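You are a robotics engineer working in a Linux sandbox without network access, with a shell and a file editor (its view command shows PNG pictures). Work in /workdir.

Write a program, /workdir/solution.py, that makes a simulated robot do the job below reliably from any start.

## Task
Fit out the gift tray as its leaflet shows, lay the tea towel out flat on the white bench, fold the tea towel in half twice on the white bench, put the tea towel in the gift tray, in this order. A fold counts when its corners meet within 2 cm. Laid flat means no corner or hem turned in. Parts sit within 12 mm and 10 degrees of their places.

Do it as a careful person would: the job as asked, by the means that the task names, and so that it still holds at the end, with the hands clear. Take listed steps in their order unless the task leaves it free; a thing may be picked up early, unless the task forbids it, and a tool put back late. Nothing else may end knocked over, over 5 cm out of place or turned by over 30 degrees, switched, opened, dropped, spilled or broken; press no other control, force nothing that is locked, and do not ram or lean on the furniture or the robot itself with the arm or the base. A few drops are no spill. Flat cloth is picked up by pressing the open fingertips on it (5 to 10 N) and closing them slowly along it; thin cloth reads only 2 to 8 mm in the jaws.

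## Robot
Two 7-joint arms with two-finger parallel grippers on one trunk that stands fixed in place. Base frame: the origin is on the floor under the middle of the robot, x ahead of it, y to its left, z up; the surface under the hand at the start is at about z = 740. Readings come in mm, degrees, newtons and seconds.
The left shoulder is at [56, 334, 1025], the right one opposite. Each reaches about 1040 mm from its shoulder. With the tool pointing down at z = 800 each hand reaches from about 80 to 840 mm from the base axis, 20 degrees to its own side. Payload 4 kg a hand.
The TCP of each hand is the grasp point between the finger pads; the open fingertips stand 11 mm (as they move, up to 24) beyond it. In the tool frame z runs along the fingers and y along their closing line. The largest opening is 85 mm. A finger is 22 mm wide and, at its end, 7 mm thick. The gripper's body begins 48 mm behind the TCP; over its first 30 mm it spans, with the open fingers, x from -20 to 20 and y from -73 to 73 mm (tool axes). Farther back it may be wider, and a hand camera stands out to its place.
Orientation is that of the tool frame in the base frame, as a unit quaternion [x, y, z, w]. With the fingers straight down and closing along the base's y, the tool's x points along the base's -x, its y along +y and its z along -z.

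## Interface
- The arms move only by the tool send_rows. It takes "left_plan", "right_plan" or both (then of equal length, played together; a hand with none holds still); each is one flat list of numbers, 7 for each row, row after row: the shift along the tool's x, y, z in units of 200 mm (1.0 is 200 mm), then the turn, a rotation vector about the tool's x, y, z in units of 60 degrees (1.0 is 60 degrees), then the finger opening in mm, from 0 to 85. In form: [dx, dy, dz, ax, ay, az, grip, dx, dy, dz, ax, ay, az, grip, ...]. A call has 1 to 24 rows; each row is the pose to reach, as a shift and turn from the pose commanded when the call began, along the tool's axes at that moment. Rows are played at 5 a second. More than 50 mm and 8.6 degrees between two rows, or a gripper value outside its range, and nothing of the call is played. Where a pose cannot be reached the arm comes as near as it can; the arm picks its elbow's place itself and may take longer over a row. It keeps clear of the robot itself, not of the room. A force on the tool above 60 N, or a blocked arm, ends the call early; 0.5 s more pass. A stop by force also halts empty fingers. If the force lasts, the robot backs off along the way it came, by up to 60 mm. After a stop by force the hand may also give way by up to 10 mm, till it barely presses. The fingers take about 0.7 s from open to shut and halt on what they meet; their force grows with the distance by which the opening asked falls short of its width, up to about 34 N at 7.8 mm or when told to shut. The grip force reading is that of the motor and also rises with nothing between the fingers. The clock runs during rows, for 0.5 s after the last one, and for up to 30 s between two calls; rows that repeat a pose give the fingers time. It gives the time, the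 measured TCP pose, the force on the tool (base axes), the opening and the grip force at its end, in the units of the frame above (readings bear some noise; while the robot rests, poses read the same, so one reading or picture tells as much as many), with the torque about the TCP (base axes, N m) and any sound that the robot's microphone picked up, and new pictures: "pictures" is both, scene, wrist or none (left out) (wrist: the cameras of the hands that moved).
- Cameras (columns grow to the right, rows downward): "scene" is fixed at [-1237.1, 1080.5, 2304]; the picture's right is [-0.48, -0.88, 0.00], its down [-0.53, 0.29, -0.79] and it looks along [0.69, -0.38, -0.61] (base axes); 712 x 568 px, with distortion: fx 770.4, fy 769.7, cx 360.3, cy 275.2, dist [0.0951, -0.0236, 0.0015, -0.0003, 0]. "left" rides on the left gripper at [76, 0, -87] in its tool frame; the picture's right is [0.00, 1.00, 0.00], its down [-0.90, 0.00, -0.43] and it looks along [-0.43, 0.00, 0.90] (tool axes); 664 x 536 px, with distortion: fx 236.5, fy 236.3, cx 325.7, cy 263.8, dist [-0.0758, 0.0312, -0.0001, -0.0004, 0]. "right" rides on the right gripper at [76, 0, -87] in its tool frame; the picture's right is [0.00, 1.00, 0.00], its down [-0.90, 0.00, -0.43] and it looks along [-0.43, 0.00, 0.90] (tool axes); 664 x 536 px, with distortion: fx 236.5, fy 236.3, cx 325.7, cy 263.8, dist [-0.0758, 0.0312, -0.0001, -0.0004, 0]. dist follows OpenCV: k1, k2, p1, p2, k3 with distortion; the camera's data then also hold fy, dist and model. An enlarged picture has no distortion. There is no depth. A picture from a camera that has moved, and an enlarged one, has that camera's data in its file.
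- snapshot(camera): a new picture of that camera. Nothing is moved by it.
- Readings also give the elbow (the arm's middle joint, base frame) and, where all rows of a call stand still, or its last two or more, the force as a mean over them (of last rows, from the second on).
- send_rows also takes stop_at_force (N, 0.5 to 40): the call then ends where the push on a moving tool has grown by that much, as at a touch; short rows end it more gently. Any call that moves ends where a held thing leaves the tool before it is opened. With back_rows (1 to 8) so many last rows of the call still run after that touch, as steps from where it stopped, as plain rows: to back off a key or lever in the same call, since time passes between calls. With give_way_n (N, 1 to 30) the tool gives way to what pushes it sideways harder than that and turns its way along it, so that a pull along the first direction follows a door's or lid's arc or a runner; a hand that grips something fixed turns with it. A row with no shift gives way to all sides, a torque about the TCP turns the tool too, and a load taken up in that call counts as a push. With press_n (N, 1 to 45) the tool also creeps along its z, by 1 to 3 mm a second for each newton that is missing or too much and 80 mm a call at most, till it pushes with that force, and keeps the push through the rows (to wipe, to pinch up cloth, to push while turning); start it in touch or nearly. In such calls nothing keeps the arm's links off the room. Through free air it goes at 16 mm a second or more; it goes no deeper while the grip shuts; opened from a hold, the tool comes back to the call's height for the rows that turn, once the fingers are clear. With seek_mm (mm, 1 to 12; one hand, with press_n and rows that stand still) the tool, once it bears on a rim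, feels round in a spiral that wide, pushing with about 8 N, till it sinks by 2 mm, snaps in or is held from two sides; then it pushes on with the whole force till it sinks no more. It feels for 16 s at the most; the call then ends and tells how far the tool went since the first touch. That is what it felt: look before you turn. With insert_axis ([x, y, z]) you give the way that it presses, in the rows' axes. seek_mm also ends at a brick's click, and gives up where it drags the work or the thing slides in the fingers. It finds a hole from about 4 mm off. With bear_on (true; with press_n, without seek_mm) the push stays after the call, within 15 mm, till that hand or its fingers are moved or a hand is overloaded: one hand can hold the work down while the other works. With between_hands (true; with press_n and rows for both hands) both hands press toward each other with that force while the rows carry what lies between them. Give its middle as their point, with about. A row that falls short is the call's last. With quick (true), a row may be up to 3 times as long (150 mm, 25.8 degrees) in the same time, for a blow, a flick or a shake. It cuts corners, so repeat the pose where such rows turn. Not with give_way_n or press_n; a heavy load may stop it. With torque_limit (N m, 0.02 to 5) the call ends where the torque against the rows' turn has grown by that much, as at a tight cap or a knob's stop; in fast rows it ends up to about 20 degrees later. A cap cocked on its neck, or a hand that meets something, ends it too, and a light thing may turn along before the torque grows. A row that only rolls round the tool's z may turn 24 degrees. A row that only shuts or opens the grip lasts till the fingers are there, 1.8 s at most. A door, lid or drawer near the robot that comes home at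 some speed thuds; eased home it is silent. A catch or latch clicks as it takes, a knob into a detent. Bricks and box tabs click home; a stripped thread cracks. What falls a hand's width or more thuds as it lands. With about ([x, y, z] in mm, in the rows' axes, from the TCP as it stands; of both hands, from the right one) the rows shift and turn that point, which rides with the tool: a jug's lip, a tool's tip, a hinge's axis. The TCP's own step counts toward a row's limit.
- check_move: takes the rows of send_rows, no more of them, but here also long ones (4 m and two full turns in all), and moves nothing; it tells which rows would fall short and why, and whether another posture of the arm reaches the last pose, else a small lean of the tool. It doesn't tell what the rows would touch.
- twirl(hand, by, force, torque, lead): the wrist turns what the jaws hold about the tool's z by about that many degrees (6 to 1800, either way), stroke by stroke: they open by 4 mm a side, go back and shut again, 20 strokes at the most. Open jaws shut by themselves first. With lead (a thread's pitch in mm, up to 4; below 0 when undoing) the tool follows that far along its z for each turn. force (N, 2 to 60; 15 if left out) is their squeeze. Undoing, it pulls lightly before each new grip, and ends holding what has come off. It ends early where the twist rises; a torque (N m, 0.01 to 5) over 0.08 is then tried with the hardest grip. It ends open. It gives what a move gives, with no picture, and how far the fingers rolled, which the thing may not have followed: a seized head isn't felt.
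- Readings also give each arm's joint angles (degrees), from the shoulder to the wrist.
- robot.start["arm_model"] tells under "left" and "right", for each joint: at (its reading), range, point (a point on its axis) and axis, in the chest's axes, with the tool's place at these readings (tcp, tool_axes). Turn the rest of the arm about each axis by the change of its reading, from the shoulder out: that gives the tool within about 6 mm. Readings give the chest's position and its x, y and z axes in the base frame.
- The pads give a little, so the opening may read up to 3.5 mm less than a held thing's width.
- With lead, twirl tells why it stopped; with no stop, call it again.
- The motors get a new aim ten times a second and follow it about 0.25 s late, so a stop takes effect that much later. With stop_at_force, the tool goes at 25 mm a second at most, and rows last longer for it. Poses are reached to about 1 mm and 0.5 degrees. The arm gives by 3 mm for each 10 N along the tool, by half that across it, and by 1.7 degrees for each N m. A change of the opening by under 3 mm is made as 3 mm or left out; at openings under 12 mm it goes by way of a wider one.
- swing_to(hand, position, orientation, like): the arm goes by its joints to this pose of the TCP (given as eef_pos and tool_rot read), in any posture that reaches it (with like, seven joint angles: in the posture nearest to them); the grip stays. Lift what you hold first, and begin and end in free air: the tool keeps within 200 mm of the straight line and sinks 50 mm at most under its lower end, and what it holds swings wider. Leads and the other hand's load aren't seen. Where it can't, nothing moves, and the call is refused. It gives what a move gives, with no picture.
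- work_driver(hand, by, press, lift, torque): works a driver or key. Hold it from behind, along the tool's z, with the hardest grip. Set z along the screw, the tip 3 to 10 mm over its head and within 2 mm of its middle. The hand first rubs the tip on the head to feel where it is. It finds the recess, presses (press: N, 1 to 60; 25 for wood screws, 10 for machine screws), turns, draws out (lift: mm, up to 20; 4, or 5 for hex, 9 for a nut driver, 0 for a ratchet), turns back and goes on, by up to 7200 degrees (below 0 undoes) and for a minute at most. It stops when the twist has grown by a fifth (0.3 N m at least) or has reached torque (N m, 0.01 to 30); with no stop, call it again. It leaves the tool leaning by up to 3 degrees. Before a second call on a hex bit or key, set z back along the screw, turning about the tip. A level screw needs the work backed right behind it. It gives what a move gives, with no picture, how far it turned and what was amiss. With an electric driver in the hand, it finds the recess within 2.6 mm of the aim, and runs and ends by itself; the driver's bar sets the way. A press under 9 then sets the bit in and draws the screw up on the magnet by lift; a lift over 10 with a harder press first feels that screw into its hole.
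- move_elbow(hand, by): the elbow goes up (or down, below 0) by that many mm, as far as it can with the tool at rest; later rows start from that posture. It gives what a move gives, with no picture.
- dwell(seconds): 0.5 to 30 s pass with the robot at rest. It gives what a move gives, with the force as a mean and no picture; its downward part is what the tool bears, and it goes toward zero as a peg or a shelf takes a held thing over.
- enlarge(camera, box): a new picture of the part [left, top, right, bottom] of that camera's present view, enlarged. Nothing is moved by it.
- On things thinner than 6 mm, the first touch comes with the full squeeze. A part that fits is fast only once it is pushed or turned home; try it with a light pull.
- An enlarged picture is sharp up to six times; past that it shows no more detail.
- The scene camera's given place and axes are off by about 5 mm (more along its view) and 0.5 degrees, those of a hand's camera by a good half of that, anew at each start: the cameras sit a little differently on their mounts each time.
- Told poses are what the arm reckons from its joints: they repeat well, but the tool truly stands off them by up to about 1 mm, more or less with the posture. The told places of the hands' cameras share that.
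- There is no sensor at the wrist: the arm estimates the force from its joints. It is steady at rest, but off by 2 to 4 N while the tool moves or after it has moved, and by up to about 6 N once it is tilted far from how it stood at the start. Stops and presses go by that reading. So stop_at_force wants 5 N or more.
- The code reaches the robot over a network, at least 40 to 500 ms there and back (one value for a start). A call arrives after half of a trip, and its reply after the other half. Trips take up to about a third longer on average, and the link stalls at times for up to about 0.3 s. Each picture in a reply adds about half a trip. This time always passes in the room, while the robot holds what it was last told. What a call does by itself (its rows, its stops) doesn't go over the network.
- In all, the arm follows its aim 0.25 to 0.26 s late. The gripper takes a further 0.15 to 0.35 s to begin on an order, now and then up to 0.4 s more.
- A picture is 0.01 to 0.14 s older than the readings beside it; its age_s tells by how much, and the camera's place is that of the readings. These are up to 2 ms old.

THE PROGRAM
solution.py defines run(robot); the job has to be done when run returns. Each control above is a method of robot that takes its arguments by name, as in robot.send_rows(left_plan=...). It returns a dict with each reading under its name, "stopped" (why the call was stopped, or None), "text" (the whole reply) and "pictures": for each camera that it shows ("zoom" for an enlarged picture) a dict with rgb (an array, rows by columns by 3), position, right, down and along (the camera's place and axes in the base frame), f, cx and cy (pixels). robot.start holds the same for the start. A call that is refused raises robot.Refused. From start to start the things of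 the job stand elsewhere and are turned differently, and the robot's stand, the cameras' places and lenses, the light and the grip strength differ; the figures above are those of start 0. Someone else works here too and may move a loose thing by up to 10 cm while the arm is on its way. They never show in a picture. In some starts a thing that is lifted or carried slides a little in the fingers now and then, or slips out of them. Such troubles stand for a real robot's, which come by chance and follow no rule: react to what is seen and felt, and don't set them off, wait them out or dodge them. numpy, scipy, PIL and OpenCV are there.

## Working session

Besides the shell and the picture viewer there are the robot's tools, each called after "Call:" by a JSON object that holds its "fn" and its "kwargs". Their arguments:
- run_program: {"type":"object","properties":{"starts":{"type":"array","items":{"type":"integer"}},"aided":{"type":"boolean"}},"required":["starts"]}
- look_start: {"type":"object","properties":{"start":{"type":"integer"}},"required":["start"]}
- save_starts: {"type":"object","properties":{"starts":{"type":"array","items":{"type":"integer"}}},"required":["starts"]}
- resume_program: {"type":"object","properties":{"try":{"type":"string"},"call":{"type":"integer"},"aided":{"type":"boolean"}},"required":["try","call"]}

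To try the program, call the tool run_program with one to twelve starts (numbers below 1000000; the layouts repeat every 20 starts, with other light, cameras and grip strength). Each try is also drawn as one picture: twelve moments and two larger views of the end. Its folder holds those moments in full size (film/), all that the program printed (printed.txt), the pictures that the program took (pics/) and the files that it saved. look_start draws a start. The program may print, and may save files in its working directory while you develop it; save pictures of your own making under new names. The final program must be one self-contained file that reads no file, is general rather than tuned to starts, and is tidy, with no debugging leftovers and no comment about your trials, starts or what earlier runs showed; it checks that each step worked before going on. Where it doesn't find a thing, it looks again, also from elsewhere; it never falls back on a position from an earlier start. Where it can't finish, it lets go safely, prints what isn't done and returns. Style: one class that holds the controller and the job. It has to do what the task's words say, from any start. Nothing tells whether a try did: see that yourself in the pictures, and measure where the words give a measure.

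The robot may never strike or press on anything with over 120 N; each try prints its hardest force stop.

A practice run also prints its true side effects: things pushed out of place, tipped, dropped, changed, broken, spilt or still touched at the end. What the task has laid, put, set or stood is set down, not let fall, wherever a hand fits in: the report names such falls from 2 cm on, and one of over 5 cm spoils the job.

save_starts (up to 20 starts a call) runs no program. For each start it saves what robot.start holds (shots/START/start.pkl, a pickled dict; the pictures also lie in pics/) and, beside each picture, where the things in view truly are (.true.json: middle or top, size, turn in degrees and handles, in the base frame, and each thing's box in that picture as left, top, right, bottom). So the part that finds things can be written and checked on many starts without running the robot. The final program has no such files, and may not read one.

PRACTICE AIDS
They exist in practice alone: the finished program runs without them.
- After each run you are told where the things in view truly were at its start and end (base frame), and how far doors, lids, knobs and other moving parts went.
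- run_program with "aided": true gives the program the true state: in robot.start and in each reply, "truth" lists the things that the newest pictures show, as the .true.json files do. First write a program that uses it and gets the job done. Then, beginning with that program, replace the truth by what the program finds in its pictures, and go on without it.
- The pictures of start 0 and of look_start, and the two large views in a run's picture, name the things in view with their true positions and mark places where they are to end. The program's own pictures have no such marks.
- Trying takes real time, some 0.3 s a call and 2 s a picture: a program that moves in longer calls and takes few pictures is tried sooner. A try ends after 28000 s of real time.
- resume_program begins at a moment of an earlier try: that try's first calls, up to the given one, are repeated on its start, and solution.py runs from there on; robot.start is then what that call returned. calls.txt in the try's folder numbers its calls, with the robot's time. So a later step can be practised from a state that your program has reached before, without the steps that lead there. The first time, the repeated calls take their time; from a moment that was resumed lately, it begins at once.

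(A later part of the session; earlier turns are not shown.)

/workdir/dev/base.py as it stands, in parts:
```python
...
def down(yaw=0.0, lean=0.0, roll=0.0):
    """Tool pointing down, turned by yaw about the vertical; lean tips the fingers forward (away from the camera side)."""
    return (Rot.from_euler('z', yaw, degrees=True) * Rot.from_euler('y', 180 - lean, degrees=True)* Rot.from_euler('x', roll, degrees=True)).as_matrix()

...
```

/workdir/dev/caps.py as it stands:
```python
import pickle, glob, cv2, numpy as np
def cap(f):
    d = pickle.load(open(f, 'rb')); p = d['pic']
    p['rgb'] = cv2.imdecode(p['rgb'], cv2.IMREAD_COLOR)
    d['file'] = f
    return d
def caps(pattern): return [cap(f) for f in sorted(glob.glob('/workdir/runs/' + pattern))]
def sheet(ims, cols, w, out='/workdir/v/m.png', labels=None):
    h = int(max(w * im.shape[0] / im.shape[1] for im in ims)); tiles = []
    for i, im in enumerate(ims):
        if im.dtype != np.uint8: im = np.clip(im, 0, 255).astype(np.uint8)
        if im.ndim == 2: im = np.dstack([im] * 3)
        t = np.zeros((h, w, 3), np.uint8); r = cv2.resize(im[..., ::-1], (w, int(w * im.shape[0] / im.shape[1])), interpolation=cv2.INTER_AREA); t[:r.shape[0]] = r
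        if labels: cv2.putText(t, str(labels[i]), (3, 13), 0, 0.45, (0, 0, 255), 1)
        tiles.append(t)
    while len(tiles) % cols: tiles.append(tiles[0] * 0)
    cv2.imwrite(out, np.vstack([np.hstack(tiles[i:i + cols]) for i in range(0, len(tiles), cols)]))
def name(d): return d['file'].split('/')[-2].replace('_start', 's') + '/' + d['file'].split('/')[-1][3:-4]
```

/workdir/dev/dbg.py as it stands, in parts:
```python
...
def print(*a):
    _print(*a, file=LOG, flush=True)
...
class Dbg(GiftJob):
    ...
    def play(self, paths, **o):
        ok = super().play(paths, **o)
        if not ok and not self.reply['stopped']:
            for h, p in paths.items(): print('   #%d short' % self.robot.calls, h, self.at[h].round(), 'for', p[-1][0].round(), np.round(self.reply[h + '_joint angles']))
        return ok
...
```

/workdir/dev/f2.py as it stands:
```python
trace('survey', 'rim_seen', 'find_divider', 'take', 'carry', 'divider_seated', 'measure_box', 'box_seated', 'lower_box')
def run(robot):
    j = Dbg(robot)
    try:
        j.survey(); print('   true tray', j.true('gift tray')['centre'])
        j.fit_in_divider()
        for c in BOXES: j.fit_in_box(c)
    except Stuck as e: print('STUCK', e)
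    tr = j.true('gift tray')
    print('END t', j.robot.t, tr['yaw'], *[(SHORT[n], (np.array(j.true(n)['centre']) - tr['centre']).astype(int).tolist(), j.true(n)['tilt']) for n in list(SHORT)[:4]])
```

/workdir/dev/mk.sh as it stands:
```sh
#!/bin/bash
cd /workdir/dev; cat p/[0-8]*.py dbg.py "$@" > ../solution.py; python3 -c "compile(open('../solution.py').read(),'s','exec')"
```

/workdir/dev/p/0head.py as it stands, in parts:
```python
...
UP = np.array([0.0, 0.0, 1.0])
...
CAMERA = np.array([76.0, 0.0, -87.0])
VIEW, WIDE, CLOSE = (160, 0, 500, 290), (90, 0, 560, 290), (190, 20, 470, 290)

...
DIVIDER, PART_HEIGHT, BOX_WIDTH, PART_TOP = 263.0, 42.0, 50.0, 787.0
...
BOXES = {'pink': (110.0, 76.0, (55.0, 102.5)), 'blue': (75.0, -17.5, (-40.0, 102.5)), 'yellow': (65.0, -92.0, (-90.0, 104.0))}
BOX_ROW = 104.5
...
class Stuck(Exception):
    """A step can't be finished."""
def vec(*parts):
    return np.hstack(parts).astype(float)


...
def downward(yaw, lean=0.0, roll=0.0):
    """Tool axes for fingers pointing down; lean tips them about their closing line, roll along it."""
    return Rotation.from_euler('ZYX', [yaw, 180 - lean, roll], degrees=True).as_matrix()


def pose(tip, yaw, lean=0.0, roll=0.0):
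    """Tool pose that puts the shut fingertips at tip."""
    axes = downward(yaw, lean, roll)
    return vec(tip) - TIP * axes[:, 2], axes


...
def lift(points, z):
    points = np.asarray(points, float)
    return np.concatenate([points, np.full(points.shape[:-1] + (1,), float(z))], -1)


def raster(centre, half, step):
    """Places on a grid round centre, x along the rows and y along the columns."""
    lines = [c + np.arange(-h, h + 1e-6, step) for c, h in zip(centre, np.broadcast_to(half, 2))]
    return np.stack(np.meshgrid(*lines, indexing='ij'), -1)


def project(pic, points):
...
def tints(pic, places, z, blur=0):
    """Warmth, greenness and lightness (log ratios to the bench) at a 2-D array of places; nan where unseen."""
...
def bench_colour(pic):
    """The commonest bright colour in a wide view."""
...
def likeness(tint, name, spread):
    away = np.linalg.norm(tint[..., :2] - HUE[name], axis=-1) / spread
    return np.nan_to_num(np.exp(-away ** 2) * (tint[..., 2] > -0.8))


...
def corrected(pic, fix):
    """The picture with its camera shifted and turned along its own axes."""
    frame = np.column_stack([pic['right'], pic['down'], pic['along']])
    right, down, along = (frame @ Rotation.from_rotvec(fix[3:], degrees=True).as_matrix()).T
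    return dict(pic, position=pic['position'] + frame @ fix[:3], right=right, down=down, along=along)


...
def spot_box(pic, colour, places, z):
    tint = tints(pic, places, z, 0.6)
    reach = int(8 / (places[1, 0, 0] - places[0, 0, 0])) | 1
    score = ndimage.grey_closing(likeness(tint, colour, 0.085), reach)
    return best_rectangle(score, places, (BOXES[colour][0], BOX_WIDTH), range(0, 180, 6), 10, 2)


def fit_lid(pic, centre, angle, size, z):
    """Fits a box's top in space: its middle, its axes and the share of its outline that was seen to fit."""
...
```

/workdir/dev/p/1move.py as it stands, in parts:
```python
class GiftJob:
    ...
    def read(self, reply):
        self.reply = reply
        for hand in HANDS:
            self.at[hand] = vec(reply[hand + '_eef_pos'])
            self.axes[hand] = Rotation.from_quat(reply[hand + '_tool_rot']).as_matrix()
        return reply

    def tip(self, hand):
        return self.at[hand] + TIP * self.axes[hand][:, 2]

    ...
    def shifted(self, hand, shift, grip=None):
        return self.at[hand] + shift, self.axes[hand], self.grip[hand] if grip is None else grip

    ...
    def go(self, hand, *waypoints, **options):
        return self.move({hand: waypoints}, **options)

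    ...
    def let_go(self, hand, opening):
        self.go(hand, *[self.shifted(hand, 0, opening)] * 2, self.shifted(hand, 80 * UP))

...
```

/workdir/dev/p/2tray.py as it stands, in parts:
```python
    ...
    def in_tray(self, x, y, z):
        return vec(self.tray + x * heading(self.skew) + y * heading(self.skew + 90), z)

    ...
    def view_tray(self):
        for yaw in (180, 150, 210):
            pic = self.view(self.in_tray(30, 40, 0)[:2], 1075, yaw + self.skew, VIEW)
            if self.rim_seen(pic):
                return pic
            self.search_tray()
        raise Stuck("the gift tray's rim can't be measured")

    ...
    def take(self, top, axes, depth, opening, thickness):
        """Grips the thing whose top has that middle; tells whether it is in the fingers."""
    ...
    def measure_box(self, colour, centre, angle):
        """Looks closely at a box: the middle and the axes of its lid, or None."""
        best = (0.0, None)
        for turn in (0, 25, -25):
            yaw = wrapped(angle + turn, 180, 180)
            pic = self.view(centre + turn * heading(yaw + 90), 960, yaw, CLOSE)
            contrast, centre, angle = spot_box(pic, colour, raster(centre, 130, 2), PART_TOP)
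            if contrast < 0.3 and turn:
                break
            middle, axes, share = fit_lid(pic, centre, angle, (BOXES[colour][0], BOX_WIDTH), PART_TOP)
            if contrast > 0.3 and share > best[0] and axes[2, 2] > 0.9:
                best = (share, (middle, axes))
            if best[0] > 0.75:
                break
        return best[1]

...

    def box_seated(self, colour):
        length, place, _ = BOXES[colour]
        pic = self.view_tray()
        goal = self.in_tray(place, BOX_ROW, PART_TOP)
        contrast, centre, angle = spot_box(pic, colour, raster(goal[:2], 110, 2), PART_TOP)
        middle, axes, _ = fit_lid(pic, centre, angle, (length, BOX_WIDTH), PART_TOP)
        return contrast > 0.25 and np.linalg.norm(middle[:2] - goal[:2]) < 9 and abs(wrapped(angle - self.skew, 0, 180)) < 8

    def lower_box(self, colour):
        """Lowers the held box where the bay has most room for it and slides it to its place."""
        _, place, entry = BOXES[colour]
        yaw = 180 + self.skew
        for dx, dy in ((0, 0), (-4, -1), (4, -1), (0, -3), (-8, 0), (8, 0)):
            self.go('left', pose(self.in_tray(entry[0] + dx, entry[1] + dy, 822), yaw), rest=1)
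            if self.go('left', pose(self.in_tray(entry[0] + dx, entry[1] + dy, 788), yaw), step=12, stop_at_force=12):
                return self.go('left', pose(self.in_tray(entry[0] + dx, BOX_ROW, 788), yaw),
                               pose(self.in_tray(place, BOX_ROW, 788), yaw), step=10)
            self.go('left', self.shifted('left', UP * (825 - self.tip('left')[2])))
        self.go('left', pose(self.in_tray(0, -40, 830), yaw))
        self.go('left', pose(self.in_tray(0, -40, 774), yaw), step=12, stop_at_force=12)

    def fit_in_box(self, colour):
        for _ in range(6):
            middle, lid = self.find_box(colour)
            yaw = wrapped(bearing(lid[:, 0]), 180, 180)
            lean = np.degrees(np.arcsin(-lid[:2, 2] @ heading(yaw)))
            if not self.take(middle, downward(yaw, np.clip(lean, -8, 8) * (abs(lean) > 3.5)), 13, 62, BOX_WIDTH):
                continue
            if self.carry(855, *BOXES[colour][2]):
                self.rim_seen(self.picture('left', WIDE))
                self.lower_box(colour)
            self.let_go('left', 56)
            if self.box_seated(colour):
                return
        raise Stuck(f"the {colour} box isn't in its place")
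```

```bash
cd /workdir/runs; for s in 8 6 13; do echo == $s; cut -c1-150 036_start$s/log.txt | head -48; done
```

```text
== 8
#11 t30 survey () -> None tray [ 430.2 -129.5] 0.2
   true tray [430.0, -130.0, 755.0]
#15 t36 find_divider () -> ([432.6 514.6] 5.8)
#18 t42 take ([432.6 514.6 787. ] R(y5.8 t0) 17 16 3) -> True
      [div [428 -59 848] y-90 t0]
#19 t47 carry (850 0 70.0) -> True
#20 t47 rim_seen ({..}) -> True tray [ 430.4 -129.4] 0.4
      [div [430 -59 796] y-90 t0]
      [div [430 -59 779] y-90 t0]
      [div [431 -59 765] y-90 t0]
#28 t59 rim_seen ({..}) -> True tray [ 431.1 -128.9] 0.5
#28 t59 divider_seated () -> True
#32 t66 measure_box (pink [325.1 580.1] 6.0) -> ([326.6 581.6 788.2] R(y5.8 t2))
#35 t72 take ([326.6 581.6 788.2] R(y5.8 t0) 13 62 50.0) -> True
      [pink [483 -26 847] y-90 t0]
#36 t76 carry (855 55.0 102.5) -> True
#37 t76 rim_seen ({..}) -> False tray [ 431.1 -128.9] 0.5
      [pink [486 -25 813] y-90 t0]
      [pink [485 -27 779] y-89 t0]
      [pink [507 -23 779] y-90 t0]
#40 t81 lower_box (pink) -> True
      [pink [506 -23 765] y-89 t0]
#44 t85 rim_seen ({..}) -> True tray [ 431.2 -128.6] 0.5
#44 t85 box_seated (pink) -> True
#48 t93 measure_box (blue [523.2 625.4] 78.0) -> ([523.4 626.4 788.2] R(y80.1 t2))
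#51 t99 take ([523.4 626.4 788.2] R(y80.1 t0) 13 62 50.0) -> True
      [blue [402 172 843] y90 t1]
      [blue [389 -27 847] y91 t0]
#53 t106 carry (855 -40.0 102.5) -> True
#54 t106 rim_seen ({..}) -> False tray [ 431.2 -128.6] 0.5
      [blue [390 -25 812] y91 t1]
      [blue [389 -26 779] y90 t1]
      [blue [412 -24 780] y91 t0]
#57 t111 lower_box (blue) -> True
      [blue [412 -24 765] y91 t0]
#61 t114 rim_seen ({..}) -> True tray [ 430.9 -128.5] 0.5
#61 t114 box_seated (blue) -> False
#67 t125 measure_box (blue [411.9 -19.5] 0.0) -> ([411.9 -23.9 787.2] R(y0.8 t1))
      [blue [413 -32 765] y90 t0]
   #71 short left [412. -25. 878.] for [414. -27. 887.] [ 65.  38.  32.  91. -23.  58. -27.]
#71 t133 take ([411.9 -23.9 787.2] R(y0.8 t0) 13 62 50.0) -> False
#82 t148 measure_box (blue [414.9 -28.5] 0.0) -> None
#95 t166 measure_box (blue [411.9 -29.5] 0.0) -> None
STUCK the blue box wasn't found
END t 166.6 -90.0 ('div', [0, 70, 10], 0) ('pink', [75, 106, 10], 0) ('blue', [-18, 97, 10], 0) ('yellow', [6, 721, 12], 0)
== 6
#11 t30 survey () -> None tray [ 380.3 -128.1] 0.1
   true tray [380.0, -130.0, 755.0]
#15 t37 find_divider () -> ([383.5 516.2] 0.1)
#18 t43 take ([383.5 516.2 787. ] R(y0.1 t0) 17 16 3) -> True
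      [div [381 -59 847] y-90 t0]
#19 t47 carry (850 0 70.0) -> True
#20 t47 rim_seen ({..}) -> False tray [ 380.3 -128.1] 0.1
      [div [379 -59 798] y-90 t1]
      [div [380 -58 786] y-90 t1]
      [div [379 -59 772] y-90 t1]
      [div [379 -58 765] y-90 t0]
#28 t60 rim_seen ({..}) -> True tray [ 379.5 -127.2] 0.4
#28 t60 divider_seated () -> True
#32 t67 measure_box (pink [267.5 632.8] 156.0) -> ([254.7 639.2 787.4] R(y156.3 t11))
#35 t74 take ([254.7 639.2 787.4] R(y-23.7 t6) 13 62 50.0) -> True
      [pink [434 -26 850] y91 t7]
#36 t79 carry (855 55.0 102.5) -> True
#37 t79 rim_seen ({..}) -> False tray [ 379.5 -127.2] 0.4
      [pink [433 -26 814] y91 t7]
      [pink [432 -27 780] y91 t7]
      [div [384 -58 765] y-90 t0]
      [pink [455 -24 779] y91 t7]
      [tray [ 383 -128  755] y-90 t0]
#40 t83 lower_box (pink) -> True
      [pink [454 -23 765] y90 t0]
#44 t88 rim_seen ({..}) -> True tray [ 383.7 -126.9] -0.2
#44 t88 box_seated (pink) -> False
#50 t98 measure_box (pink [454.7 -17.9] 0.0) -> ([455.3 -21.  785.9] R(y0.4 t2))
      [pink [455 -29 765] y92 t1]
   #54 short left [455. -24. 876.] for [456. -24. 887.] [ 44.  39.   5.  84.  -4.  58. -39.]
#54 t107 take ([455.3 -21.  785.9] R(y0.4 t0) 13 62 50.0) -> False
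#61 t118 measure_box (pink [454.7 -26.9] 6.0) -> ([455.  -27.9 785.8] R(y2.4 t1))
      [pink [456 -30 766] y92 t4]
      [pink [457 -32 765] y92 t0]
   #65 short left [455. -29. 876.] for [456. -28. 887.] [ 38.  40.  -7.  82.   5.  58. -49.]
#65 t128 take ([455.  -27.9 785.8] R(y2.4 t0) 13 62 50.0) -> False
#72 t139 measure_box (pink [454.7 -26.9] 6.0) -> ([457.  -29.5 785.4] R(y2.1 t1))
      [pink [457 -33 766] y92 t3]
      [pink [458 -33 765] y92 t0]
   #76 short left [457. -30. 876.] for [458. -30. 887.] [ 32.  41. -18.  82.  14.  59. -55.]
#76 t150 take ([457.  -29.5 785.4] R(y2.1 t0) 13 62 50.0) -> False
#83 t161 measure_box (pink [457.7 -29.9] 6.0) -> ([457.9 -31.1 785.6] R(y2.1 t1))
      [pink [458 -33 766] y92 t3]
      [pink [458 -34 765] y92 t0]
   #87 short left [458. -32. 877.] for [459. -31. 887.] [ 26.  43. -28.  81.  22.  62. -61.]
#87 t170 take ([457.9 -31.1 785.6] R(y2.1 t0) 13 62 50.0) -> False
#94 t182 measure_box (pink [457.7 -29.9] 6.0) -> ([458.3 -32.4 785.7] R(y2.0 t1))
      [pink [459 -35 766] y92 t3]
== 13
#11 t31 survey () -> None tray [ 429.9 -129. ] 0.1
   true tray [430.0, -130.0, 755.0]
#15 t38 find_divider () -> ([430.6 510.6] -4.6)
#18 t45 take ([430.6 510.6 787. ] R(y-4.6 t0) 17 16 3) -> True
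      [div [429 -59 847] y-90 t0]
#19 t49 carry (850 0 70.0) -> True
#20 t49 rim_seen ({..}) -> True tray [ 430.1 -128.5] 0.3
      [div [431 -58 797] y-90 t0]
      [div [430 -58 781] y-90 t0]
      [div [431 -58 765] y-90 t0]
#28 t62 rim_seen ({..}) -> True tray [ 431.2 -127.5] 0.5
#28 t62 divider_seated () -> True
#32 t70 measure_box (pink [331.2 605.5] 144.0) -> ([329.7 603.3 787.3] R(y146.0 t1))
#35 t76 take ([329.7 603.3 787.3] R(y-34.0 t0) 13 62 50.0) -> True
      [pink [486 -25 846] y90 t0]
#36 t81 carry (855 55.0 102.5) -> True
#37 t81 rim_seen ({..}) -> False tray [ 431.2 -127.5] 0.5
      [pink [486 -24 814] y91 t0]
      [pink [486 -24 781] y91 t0]
      [pink [507 -24 780] y91 t0]
#40 t86 lower_box (pink) -> True
      [pink [507 -24 765] y91 t0]
#44 t90 rim_seen ({..}) -> True tray [ 431.2 -127.8] 0.5
#44 t90 box_seated (pink) -> False
#50 t101 measure_box (pink [508.2 -21.8] 0.0) -> ([506.9 -23.7 785.3] R(y0.9 t1))
      [pink [507 -28 765] y92 t2]
   #54 short left [507. -25. 876.] for [508. -25. 887.] [ 51.  45.  25.  74. -19.  65. -26.]
#54 t111 take ([506.9 -23.7 785.3] R(y0.9 t0) 13 62 50.0) -> False
#61 t122 measure_box (pink [508.2 -24.8] 6.0) -> ([507.1 -27.9 785.3] R(y2.4 t0))
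      [pink [508 -30 766] y92 t3]
      [pink [508 -31 765] y93 t0]
   #65 short left [507. -29. 876.] for [508. -28. 887.] [ 46.  44.  15.  73. -11.  64. -33.]
#65 t133 take ([507.1 -27.9 785.3] R(y2.4 t0) 13 62 50.0) -> False
#72 t144 measure_box (pink [508.2 -27.8] 6.0) -> ([507.4 -30.8 785.5] R(y2.7 t1))
      [div [ 432 -149  760] y4 t91]
      [pink [516 -25 776] y99 t42]
      [tray [ 449 -130  755] y-86 t0]
#76 t157 take ([507.4 -30.8 785.5] R(y2.7 t0) 13 62 50.0) -> False
      [pink [515 -24 776] y99 t39]
#87 t173 measure_box (pink [517.2 -18.8] 0.0) -> None
#100 t194 measure_box (pink [517.2 -28.8] 6.0) -> None
STUCK the pink box wasn't found
END t 194.1 -86.0 ('div', [-17, -19, 5], 91) ('pink', [66, 106, 21], 39) ('blue', [98, 693, 12], 0) ('yellow', [0, 716, 12], 0)
```

```bash
cd /workdir/dev; ls ../runs/036_start8 | head -40 | tr '\n' ' '; cat > t6.py <<'E'
from caps import *
exec(open('p/0head.py').read())
np.set_printoptions(precision=1,suppress=True,linewidth=250)
def pic_of(d,h='left'): return dict(corrected(d['pic'],d['job']['fix'][h]),white=d['job']['white'][h])
ims=[];lab=[]
for s,k,col in ((8,2,'blue'),(6,1,'pink'),(13,1,'pink'),(7,1,'pink'),(11,1,'pink'),(14,1,'pink')):
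    d=caps(f'036_start{s}/cap*viewtray*')[k]; q=pic_of(d); tr=d['job']['tray']
    P=raster(tr+(0,90),(150,60),0.75)[::-1,::-1]; uv=project(q,lift(P,786)).astype(np.float32)
    ims+=[cv2.remap(q['rgb'],uv[...,0],uv[...,1],1), 255*likeness(tints(q,P,786,1),col,0.085)]; lab+=[s,s]
    goal=tr+(BOXES[col][1],104.5)
    c,ctr,a=spot_box(q,col,raster(goal,110,2),787); m,ax,sh=fit_lid(q,ctr,a,(BOXES[col][0],50),787); m2,ax2,sh2=fit_lid(q,goal,0,(BOXES[col][0],50),787)
    print(s,round(c,2),ctr-goal,a,m-vec(goal,0),sh,'|',m2-vec(goal,0),sh2,np.degrees(np.arccos(ax2[2,2])).round())
sheet(ims,12,135,labels=lab)
E
python3 t6.py
```

```text
calls.txt cap001_searchtray.pkl cap002_survey.pkl cap003_survey.pkl cap004_survey.pkl cap005_finddivider.pkl cap006_finddivider.pkl cap007_fitindivider.pkl cap008_viewtray.pkl cap009_findbox.pkl cap010_measurebox.pkl cap011_fitinbox.pkl cap012_viewtray.pkl cap013_findbox.pkl cap014_measurebox.pkl cap015_fitinbox.pkl cap016_viewtray.pkl cap017_findbox.pkl cap018_findbox.pkl cap019_measurebox.pkl cap020_findbox.pkl cap021_findbox.pkl cap022_measurebox.pkl cap023_measurebox.pkl cap024_measurebox.pkl cap025_findbox.pkl cap026_findbox.pkl cap027_findbox.pkl cap028_measurebox.pkl cap029_measurebox.pkl cap030_measurebox.pkl film film.png log.txt pics printed.txt solution.py 8 0.78 [-2.  0.] 0.0 [  0.8  -9.5 813.6] 0.9375 | [  0.8  -9.4 813.2] 0.9375 17.0
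6 0.78 [-2.  2.] 0.0 [ -1.2   1.7 785.7] 1.0 | [ -2.8  -9.3 816.6] 0.0 19.0
13 0.81 [0. 0.] 0.0 [ -1.3  -8.1 807.9] 0.0 | [ -1.3  -8.1 807.9] 0.0 16.0
7 0.8 [-2.  0.] 0.0 [ -3.2  -9.6 811. ] 0.0 | [ -3.2  -9.7 811.9] 0.0 18.0
11 0.1 [-56.  50.] 0.0 [-56.   47.4 786.9] 0.0 | [-12.7 -10.1 812.6] 0.0 3.0
14 0.81 [ 0. -2.] 0.0 [ -0.7 -10.4 808.8] 0.0 | [ -0.1  -1.4 784.4] 1.0 1.0
```

View /workdir/v/m.png

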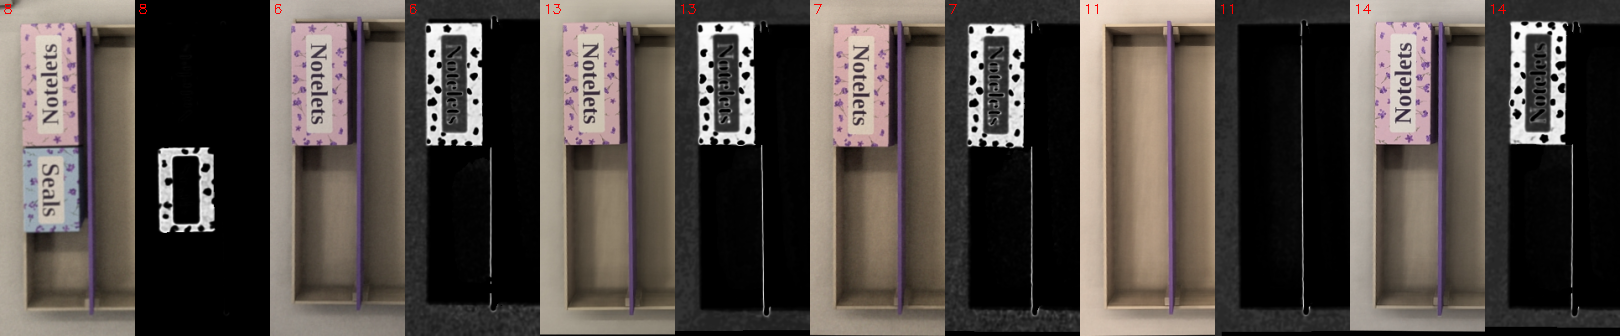

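```bash
cd /workdir/runs; for s in 11 7 14; do echo == $s; cut -c1-150 036_start$s/log.txt | sed -n '3,32p' | grep -v "\[div"; done; cd ../dev; python3 - <<'E'
from caps import *
ds=caps('036_start8/cap*fitin*')+caps('036_start6/cap*fitin*')[:2]+caps('036_start11/cap*fitin*')[:1]
sheet([d['pic']['rgb'] for d in ds],3,500,labels=[name(d) for d in ds])
E
```

```text
== 11
#15 t33 find_divider () -> ([497.9 581.1] 3.0)
#18 t39 take ([497.9 581.1 787. ] R(y3.0 t0) 17 16 3) -> True
#19 t44 carry (850 0 70.0) -> True
#20 t44 rim_seen ({..}) -> False tray [480.1 -79.8] 0.1
#28 t56 rim_seen ({..}) -> True tray [479.9 -80.1] 0.3
#28 t56 divider_seated () -> True
#32 t63 measure_box (pink [424.9 655.9] 66.0) -> ([388.4 673.  789.8] R(y69.9 t10))
#35 t69 take ([388.4 673.  789.8] R(y69.9 t7) 13 62 50.0) -> True
   #36 stopped: stopped in row 4 (left hand): the held thing left the tool; the commanded pose is now the measured one
#36 t70 carry (855 55.0 102.5) -> False
#39 t76 rim_seen ({..}) -> True tray [480.4 -80.8] 0.3
#39 t76 box_seated (pink) -> False
#45 t88 measure_box (pink [434.4 655.2] 66.0) -> ([388.9 672.7 787.3] R(y69.4 t1))
#48 t98 take ([388.9 672.7 787.3] R(y69.4 t0) 13 62 50.0) -> True
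      [pink [536  22 843] y-90 t0]
#49 t103 carry (855 55.0 102.5) -> True
#50 t103 rim_seen ({..}) -> False tray [480.4 -80.8] 0.3
      [pink [534  22 811] y-90 t0]
      [pink [535  22 776] y-90 t0]
      [pink [556  23 777] y-90 t0]
#53 t107 lower_box (pink) -> True
      [pink [556  23 765] y-90 t0]
#57 t113 rim_seen ({..}) -> True tray [480.  -80.3] 0.2
#57 t113 box_seated (pink) -> False
#63 t123 measure_box (pink [557.   25.7] 0.0) -> ([555.9  23.  786. ] R(y0.2 t1))
== 7
#15 t39 find_divider () -> ([384.3 514.1] 0.0)
#18 t47 take ([384.3 514.1 787. ] R(y0.0 t0) 17 16 3) -> True
#19 t52 carry (850 0 70.0) -> True
#20 t52 rim_seen ({..}) -> True tray [ 379.8 -130.3] 0.0
#28 t68 rim_seen ({..}) -> True tray [ 379.1 -130.6] 0.1
#28 t68 divider_seated () -> True
#32 t77 measure_box (pink [264.1 632.4] 126.0) -> ([256.6 635.7 786.8] R(y127.9 t7))
#35 t84 take ([256.6 635.7 786.8] R(y-52.1 t7) 13 62 50.0) -> True
      [pink [435 -28 843] y90 t3]
#36 t90 carry (855 55.0 102.5) -> True
#37 t90 rim_seen ({..}) -> False tray [ 379.1 -130.6] 0.1
      [pink [433 -28 814] y91 t3]
      [pink [432 -29 779] y90 t3]
      [pink [454 -26 779] y90 t3]
#40 t96 lower_box (pink) -> True
      [pink [454 -26 765] y90 t0]
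#44 t101 rim_seen ({..}) -> True tray [ 379.1 -130.7] 0.1
#44 t101 box_seated (pink) -> False
#50 t114 measure_box (pink [453.1 -24.7] 0.0) -> ([455.3 -26.9 786.8] R(y-0.0 t8))
      [pink [454 -30 766] y92 t2]
   #54 short left [457. -28. 878.] for [459. -28. 888.] [ 46.  43.  12.  75. -13.  69. -31.]
#54 t125 take ([455.3 -26.9 786.8] R(y-0.0 t8) 13 62 50.0) -> False
#61 t138 measure_box (pink [453.1 -27.7] 6.0) -> ([454.6 -31.9 785.3] R(y2.5 t1))
#65 t152 take ([454.6 -31.9 785.3] R(y2.5 t0) 13 62 50.0) -> False
#72 t165 measure_box (pink [453.1 -27.7] 6.0) -> ([454.2 -29.9 785.3] R(y2.8 t1))
      [pink [455 -31 766] y93 t5]
== 14
#15 t37 find_divider () -> ([394.5 526.4] 1.2)
#18 t44 take ([394.5 526.4 787. ] R(y1.2 t0) 17 16 3) -> True
#19 t48 carry (850 0 70.0) -> True
#20 t48 rim_seen ({..}) -> True tray [ 379.7 -129.4] -0.1
#28 t62 rim_seen ({..}) -> True tray [ 380.  -130.4] -0.2
#28 t62 divider_seated () -> True
#32 t69 measure_box (pink [280.  620.6] 150.0) -> ([270.4 623.6 787.6] R(y146.7 t2))
#35 t75 take ([270.4 623.6 787.6] R(y-33.3 t0) 13 62 50.0) -> True
      [pink [434 -29 841] y-90 t1]
#36 t80 carry (855 55.0 102.5) -> True
#37 t80 rim_seen ({..}) -> False tray [ 380.  -130.4] -0.2
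      [pink [436 -28 807] y-90 t0]
      [pink [435 -28 774] y-90 t0]
      [pink [456 -27 773] y-90 t0]
#40 t85 lower_box (pink) -> True
      [pink [456 -27 765] y-90 t0]
#44 t90 rim_seen ({..}) -> True tray [ 379.6 -130.7] -0.2
#44 t90 box_seated (pink) -> False
#50 t101 measure_box (pink [456.6 -24.7] 0.0) -> ([456.1 -27.4 785.4] R(y-0.4 t1))
   #52 stopped: stopped in row 5 (left hand): the force on the tool changed by as much as was asked; the commanded pose now li
#53 t107 take ([456.1 -27.4 785.4] R(y-0.4 t0) 13 62 50.0) -> False
#60 t119 measure_box (pink [456.6 -24.7] 0.0) -> ([455.8 -27.6 785.5] R(y-0.5 t0))
      [pink [457 -30 766] y-88 t3]
      [pink [457 -33 765] y-88 t0]
   #64 short left [455. -29. 876.] for [457. -28. 886.] [ 44.  39.   4.  83.  -3.  58. -39.]
#64 t129 take ([455.8 -27.6 785.5] R(y-0.5 t0) 13 62 50.0) -> False
```

View /workdir/v/m.png

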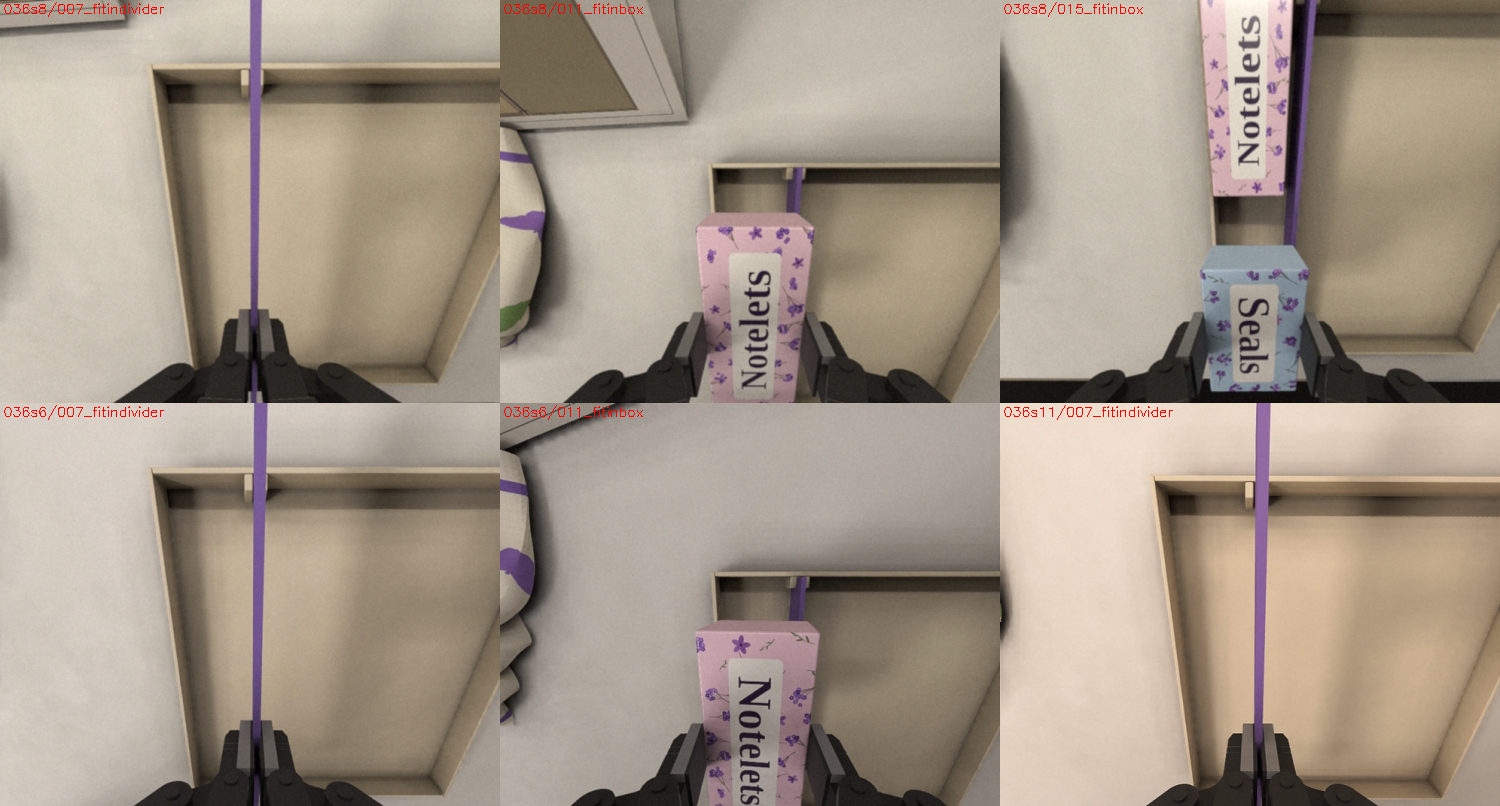

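```bash
cd /workdir/dev; python3 - <<'E'
s=open('p/0head.py').read()
s=s.replace("(90, 0, 560, 290)","(180, 0, 664, 290)")
open('p/0head.py','w').write(s)
s=open('p/2tray.py').read()
a=s.index("    def box_seated"); b=s.index("    def lower_box")
s=s[:a]+'''    def box_seated(self, colour):
        """Looks whether the box is at its place, and feels with a light press whether it is all the way down."""
        pic = self.view_tray()
        goal = self.in_tray(BOXES[colour][1], BOX_ROW, PART_TOP)
        contrast, centre, angle = spot_box(pic, colour, raster(goal[:2], 90, 2), PART_TOP)
        if contrast < 0.2 or np.linalg.norm(centre - goal[:2]) > 11:
            return False
        self.go('left', (*pose(goal + 40 * UP, 180 + self.skew), 0), pose(goal + 14 * UP, 180 + self.skew))
        self.play({'left': [self.shifted('left', 0)] * 8}, press_n=7)
        return self.tip('left')[2] < PART_TOP + 4

'''+s[b:]
s=s.replace("entry[1] + dy, 822)","entry[1] + dy, 828)").replace("(825 - self","(830 - self")
s=s.replace('''            if not self.take(middle, downward(yaw, np.clip(lean, -8, 8) * (abs(lean) > 3.5)), 13, 62, BOX_WIDTH):
                continue
''','''            beside_divider = np.linalg.norm((middle - self.in_tray(0, BOX_ROW, 0))[:2] / (150, 30)) < 1
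            if beside_divider and middle[2] < PART_TOP + 5:
                return self.box_seated(colour)
            depth = min(13, middle[2] - PART_TOP) if beside_divider else 13
            if not self.take(middle, downward(yaw, lean * (abs(lean) > 3.5)), depth, 62, BOX_WIDTH):
                continue
''')
s=s.replace('''            self.let_go('left', 56)
            if self.box_seated(colour):
                return
        raise Stuck(f"the {colour} box isn't in its place")''','''            self.let_go('left', 56)
            if self.box_seated(colour):
                return True
        return False''').replace("axes[2, 2] > 0.9","axes[2, 2] > 0.85")
open('p/2tray.py','w').write(s)
E
sed -i "s/'box_seated', 'lower_box')/'box_seated', 'lower_box', 'fit_in_box')/" f2.py; ./mk.sh f2.py; cat > t7.py <<'E'
from caps import *
exec(open('p/0head.py').read())
ims=[];lab=[]
for s in (0,2,4,5,7,12,15,16,18,9):
    w=bench_colour(caps(f'035_start{s}/cap*parts*')[0]['pic'])
    d=caps(f'035_start{s}/cap*heap*')[0]; q=dict(d['pic'],white=w); tx,ty=d['truth']['gift tray']['centre'][:2]
    P=raster((tx+40,ty+385),(260,300),1.5)[::-1,::-1]
    uv=project(q,lift(P,740)).astype(np.float32); im=cv2.remap(q['rgb'],uv[...,0],uv[...,1],1)
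    for dx in (0,320): cv2.line(im,(0,int((P[0,0,0]-tx+195-dx)/1.5)),(30,int((P[0,0,0]-tx+195-dx)/1.5)),(255,0,0))
    ims+= [im]; lab+=[s]
sheet(ims,4,400,labels=lab)
E
python3 t7.py
```

```text
(no output)
```

View /workdir/v/m.png

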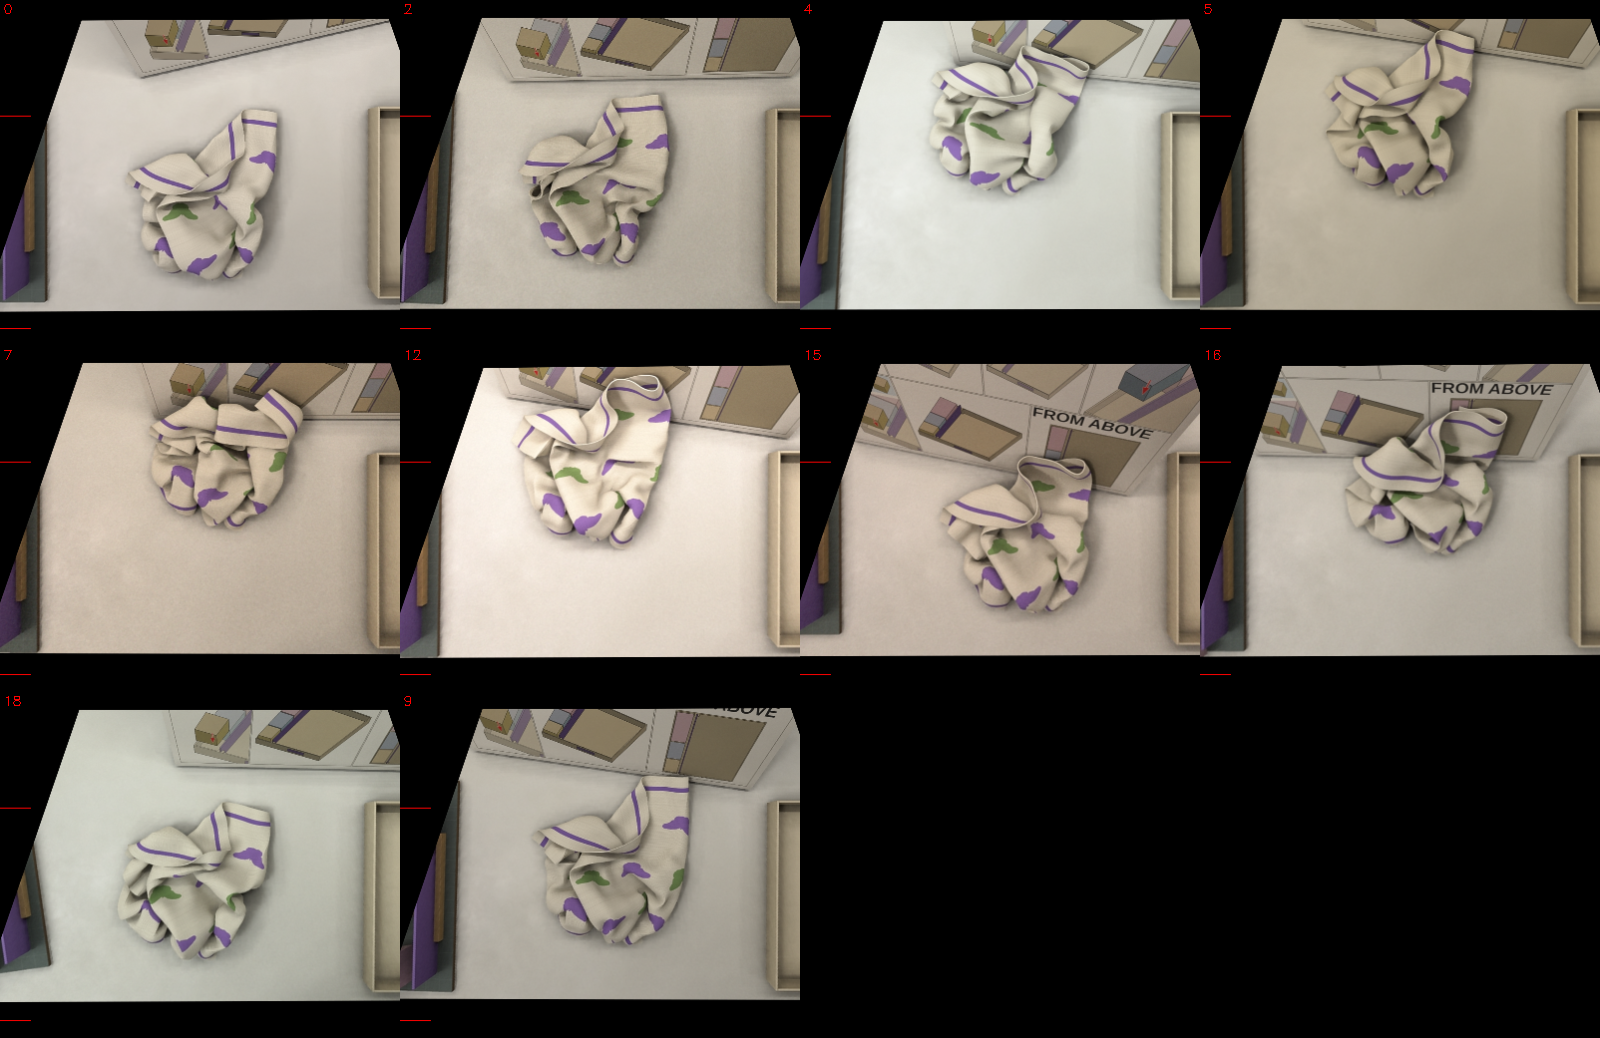

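Call:
{"fn": "run_program", "kwargs": {"starts": [27,26,31,34,37,39], "aided": true}}

```text
start 27: the program ran to its end; ended at 111 s after 53 calls; force stops 0; side effects: none; picture: runs/037_start27/film.png
truly, at the start (base frame, mm): purple card divider middle [385.0, 515.0, 767.0], turned -90.0 degrees; pink notelet box middle [257.0, 634.0, 767.0], turned 38.0 degrees; blue seal box middle [543.0, 641.0, 766.0], turned 116.0 degrees; yellow peg box middle [397.0, 592.0, 767.0], turned -90.0 degrees; tea towel middle [511.0, 217.0, 761.0], its own corners [[491.0, 306.0, 741.0], [403.0, 190.0, 741.0], [574.0, 176.0, 791.0], [546.0, 328.0, 743.0]], 22% lying open; gift tray top [380.0, -162.0, 744.0], turned -90.0 degrees; gift tray middle [380.0, -130.0, 755.0], turned -90.0 degrees; gift set leaflet middle [665.0, 109.0, 873.0], turned -90.0 degrees; gift parts board middle [385.0, 560.0, 748.0], turned -90.0 degrees
truly, at the end (base frame, mm): purple card divider middle [331.0, -22.0, 781.0], turned -89.0 degrees; pink notelet box middle [257.0, 634.0, 767.0], turned 38.0 degrees; blue seal box middle [543.0, 641.0, 766.0], turned 116.0 degrees; yellow peg box middle [397.0, 592.0, 767.0], turned -90.0 degrees; tea towel middle [511.0, 217.0, 761.0], its own corners [[491.0, 306.0, 741.0], [403.0, 190.0, 741.0], [574.0, 176.0, 791.0], [546.0, 328.0, 743.0]], 22% lying open; white bench top [580.0, 180.0, 740.0], turned -90.0 degrees; gift tray top [380.0, -162.0, 744.0], turned -90.0 degrees; gift tray middle [380.0, -130.0, 755.0], turned -90.0 degrees; gift set leaflet middle [665.0, 109.0, 873.0], turned -90.0 degrees; gift parts board middle [385.0, 560.0, 748.0], turned -90.0 degrees

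start 26: the program ran to its end; ended at 195 s after 100 calls; force stops 0; side effects: none; picture: runs/037_start26/film.png
truly, at the start (base frame, mm): purple card divider middle [385.0, 515.0, 767.0], turned -90.0 degrees; pink notelet box middle [256.0, 636.0, 766.0], turned 66.0 degrees; blue seal box middle [500.0, 592.0, 767.0], turned -90.0 degrees; yellow peg box middle [397.0, 592.0, 767.0], turned -90.0 degrees; tea towel middle [479.0, 261.0, 760.0], its own corners [[459.0, 340.0, 741.0], [364.0, 233.0, 741.0], [579.0, 192.0, 757.0], [516.0, 361.0, 741.0]], 24% lying open; white bench top [580.0, 180.0, 740.0], turned -90.0 degrees; gift tray top [380.0, -162.0, 744.0], turned -90.0 degrees; gift set leaflet middle [681.0, 163.0, 873.0], turned -74.0 degrees; gift tray middle [380.0, -130.0, 755.0], turned -90.0 degrees; gift parts board middle [385.0, 560.0, 748.0], turned -90.0 degrees
truly, at the end (base frame, mm): purple card divider middle [385.0, -60.0, 765.0], turned -91.0 degrees; pink notelet box middle [461.0, -25.0, 765.0], turned 89.0 degrees; blue seal box middle [368.0, -26.0, 765.0], turned -91.0 degrees; yellow peg box middle [296.0, -24.0, 765.0], turned -91.0 degrees; tea towel middle [479.0, 261.0, 760.0], its own corners [[459.0, 340.0, 741.0], [364.0, 233.0, 741.0], [579.0, 192.0, 757.0], [516.0, 361.0, 741.0]], 24% lying open; white bench top [580.0, 180.0, 740.0], turned -90.0 degrees; gift tray top [385.0, -162.0, 744.0], turned -91.0 degrees; gift tray middle [385.0, -130.0, 755.0], turned -91.0 degrees; gift set leaflet middle [681.0, 163.0, 873.0], turned -74.0 degrees

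start 31: the program ran to its end; ended at 81 s after 50 calls; force stops 0; side effects: none; picture: runs/037_start31/film.png
truly, at the start (base frame, mm): purple card divider middle [498.0, 581.0, 767.0], turned -87.0 degrees; pink notelet box middle [387.0, 672.0, 767.0], turned -22.0 degrees; blue seal box middle [637.0, 655.0, 767.0], turned -112.0 degrees; yellow peg box middle [510.0, 682.0, 767.0], turned 85.0 degrees; tea towel middle [563.0, 304.0, 755.0], its own corners [[542.0, 392.0, 741.0], [435.0, 291.0, 741.0], [684.0, 249.0, 741.0], [631.0, 422.0, 743.0]], 30% lying open; white bench top [680.0, 230.0, 740.0], turned -90.0 degrees; gift tray top [480.0, -112.0, 744.0], turned -90.0 degrees; gift tray middle [480.0, -80.0, 755.0], turned -90.0 degrees
truly, at the end (base frame, mm): purple card divider middle [500.0, 560.0, 751.0], turned 93.0 degrees; pink notelet box middle [387.0, 672.0, 767.0], turned -22.0 degrees; blue seal box middle [637.0, 655.0, 767.0], turned -112.0 degrees; yellow peg box middle [510.0, 682.0, 767.0], turned 85.0 degrees; tea towel middle [563.0, 304.0, 755.0], its own corners [[542.0, 392.0, 741.0], [435.0, 291.0, 741.0], [684.0, 249.0, 741.0], [631.0, 422.0, 743.0]], 30% lying open; white bench top [680.0, 230.0, 740.0], turned -90.0 degrees; gift tray top [480.0, -112.0, 744.0], turned -90.0 degrees; gift tray middle [480.0, -80.0, 755.0], turned -90.0 degrees

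start 34: the program ran to its end; ended at 249 s after 146 calls; force stops 0; side effects: none; picture: runs/037_start34/film.png
truly, at the start (base frame, mm): purple card divider middle [395.0, 527.0, 767.0], turned -89.0 degrees; pink notelet box middle [271.0, 624.0, 767.0], turned -123.0 degrees; blue seal box middle [509.0, 607.0, 767.0], turned -89.0 degrees; yellow peg box middle [419.0, 606.0, 767.0], turned -112.0 degrees; tea towel middle [472.0, 266.0, 755.0], its own corners [[438.0, 342.0, 741.0], [365.0, 222.0, 741.0], [595.0, 228.0, 752.0], [508.0, 380.0, 741.0]], 30% lying open; white bench top [580.0, 180.0, 740.0], turned -90.0 degrees; gift tray top [380.0, -162.0, 744.0], turned -90.0 degrees; gift tray middle [380.0, -130.0, 755.0], turned -90.0 degrees; gift set leaflet middle [685.0, 143.0, 873.0], turned -95.0 degrees; gift parts board middle [394.0, 572.0, 748.0], turned -89.0 degrees
truly, at the end (base frame, mm): purple card divider middle [379.0, -88.0, 765.0], turned -90.0 degrees; pink notelet box middle [456.0, -26.0, 765.0], turned -90.0 degrees; blue seal box middle [363.0, -25.0, 765.0], turned -90.0 degrees; yellow peg box middle [289.0, -26.0, 765.0], turned -90.0 degrees; tea towel middle [472.0, 266.0, 755.0], its own corners [[438.0, 342.0, 741.0], [365.0, 222.0, 741.0], [595.0, 228.0, 752.0], [508.0, 380.0, 741.0]], 30% lying open; white bench top [580.0, 180.0, 740.0], turned -90.0 degrees; gift tray top [380.0, -162.0, 744.0], turned -90.0 degrees; gift tray middle [380.0, -130.0, 755.0], turned -90.0 degrees

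start 37: the program ran to its end; ended at 96 s after 50 calls; force stops 0; side effects: none; picture: runs/037_start37/film.png
truly, at the start (base frame, mm): purple card divider middle [453.0, 518.0, 767.0], turned -89.0 degrees; pink notelet box middle [305.0, 628.0, 767.0], turned 0.0 degrees; blue seal box middle [602.0, 574.0, 767.0], turned -113.0 degrees; yellow peg box middle [472.0, 568.0, 767.0], turned 9.0 degrees; tea towel middle [457.0, 187.0, 758.0], its own corners [[418.0, 261.0, 741.0], [351.0, 130.0, 741.0], [570.0, 156.0, 742.0], [472.0, 316.0, 745.0]], 27% lying open; white bench top [630.0, 180.0, 740.0], turned -90.0 degrees; gift tray top [430.0, -162.0, 744.0], turned -90.0 degrees; gift set leaflet middle [746.0, 218.0, 873.0], turned -104.0 degrees; gift parts board middle [452.0, 563.0, 748.0], turned -89.0 degrees; gift tray middle [430.0, -130.0, 755.0], turned -90.0 degrees
truly, at the end (base frame, mm): purple card divider middle [453.0, 518.0, 767.0], turned -89.0 degrees; pink notelet box middle [305.0, 628.0, 767.0], turned 0.0 degrees; blue seal box middle [602.0, 574.0, 767.0], turned -113.0 degrees; yellow peg box middle [473.0, 569.0, 767.0], turned 9.0 degrees; tea towel middle [457.0, 187.0, 758.0], its own corners [[418.0, 261.0, 741.0], [351.0, 130.0, 741.0], [570.0, 156.0, 742.0], [472.0, 316.0, 745.0]], 27% lying open; white bench top [630.0, 180.0, 740.0], turned -90.0 degrees; gift tray top [430.0, -162.0, 744.0], turned -90.0 degrees; gift parts board middle [452.0, 563.0, 748.0], turned -89.0 degrees; gift set leaflet middle [746.0, 218.0, 873.0], turned -104.0 degrees

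start 39: the program ran to its end; ended at 285 s after 135 calls; force stops 0; side effects: none; picture: runs/037_start39/film.png
truly, at the start (base frame, mm): purple card divider middle [397.0, 615.0, 767.0], turned -94.0 degrees; pink notelet box middle [293.0, 722.0, 767.0], turned -170.0 degrees; blue seal box middle [536.0, 697.0, 767.0], turned 68.0 degrees; yellow peg box middle [415.0, 690.0, 767.0], turned -94.0 degrees; tea towel middle [412.0, 359.0, 759.0], its own corners [[363.0, 431.0, 741.0], [306.0, 296.0, 741.0], [541.0, 321.0, 741.0], [429.0, 489.0, 744.0]], 27% lying open; white bench top [580.0, 280.0, 740.0], turned -90.0 degrees; gift tray top [380.0, -62.0, 744.0], turned -90.0 degrees; gift tray middle [380.0, -30.0, 755.0], turned -90.0 degrees; gift parts board middle [400.0, 659.0, 748.0], turned -94.0 degrees
truly, at the end (base frame, mm): purple card divider middle [381.0, 40.0, 765.0], turned -90.0 degrees; pink notelet box middle [453.0, 73.0, 776.0], turned -90.0 degrees; yellow peg box middle [415.0, 690.0, 767.0], turned -94.0 degrees; tea towel middle [412.0, 359.0, 759.0], its own corners [[363.0, 431.0, 741.0], [306.0, 296.0, 741.0], [541.0, 321.0, 741.0], [429.0, 489.0, 744.0]], 27% lying open; white bench top [580.0, 280.0, 740.0], turned -90.0 degrees; gift tray top [381.0, -62.0, 744.0], turned -90.0 degrees; gift tray middle [381.0, -31.0, 755.0], turned -90.0 degrees; gift set leaflet middle [677.0, 318.0, 873.0], turned -89.0 degrees
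```

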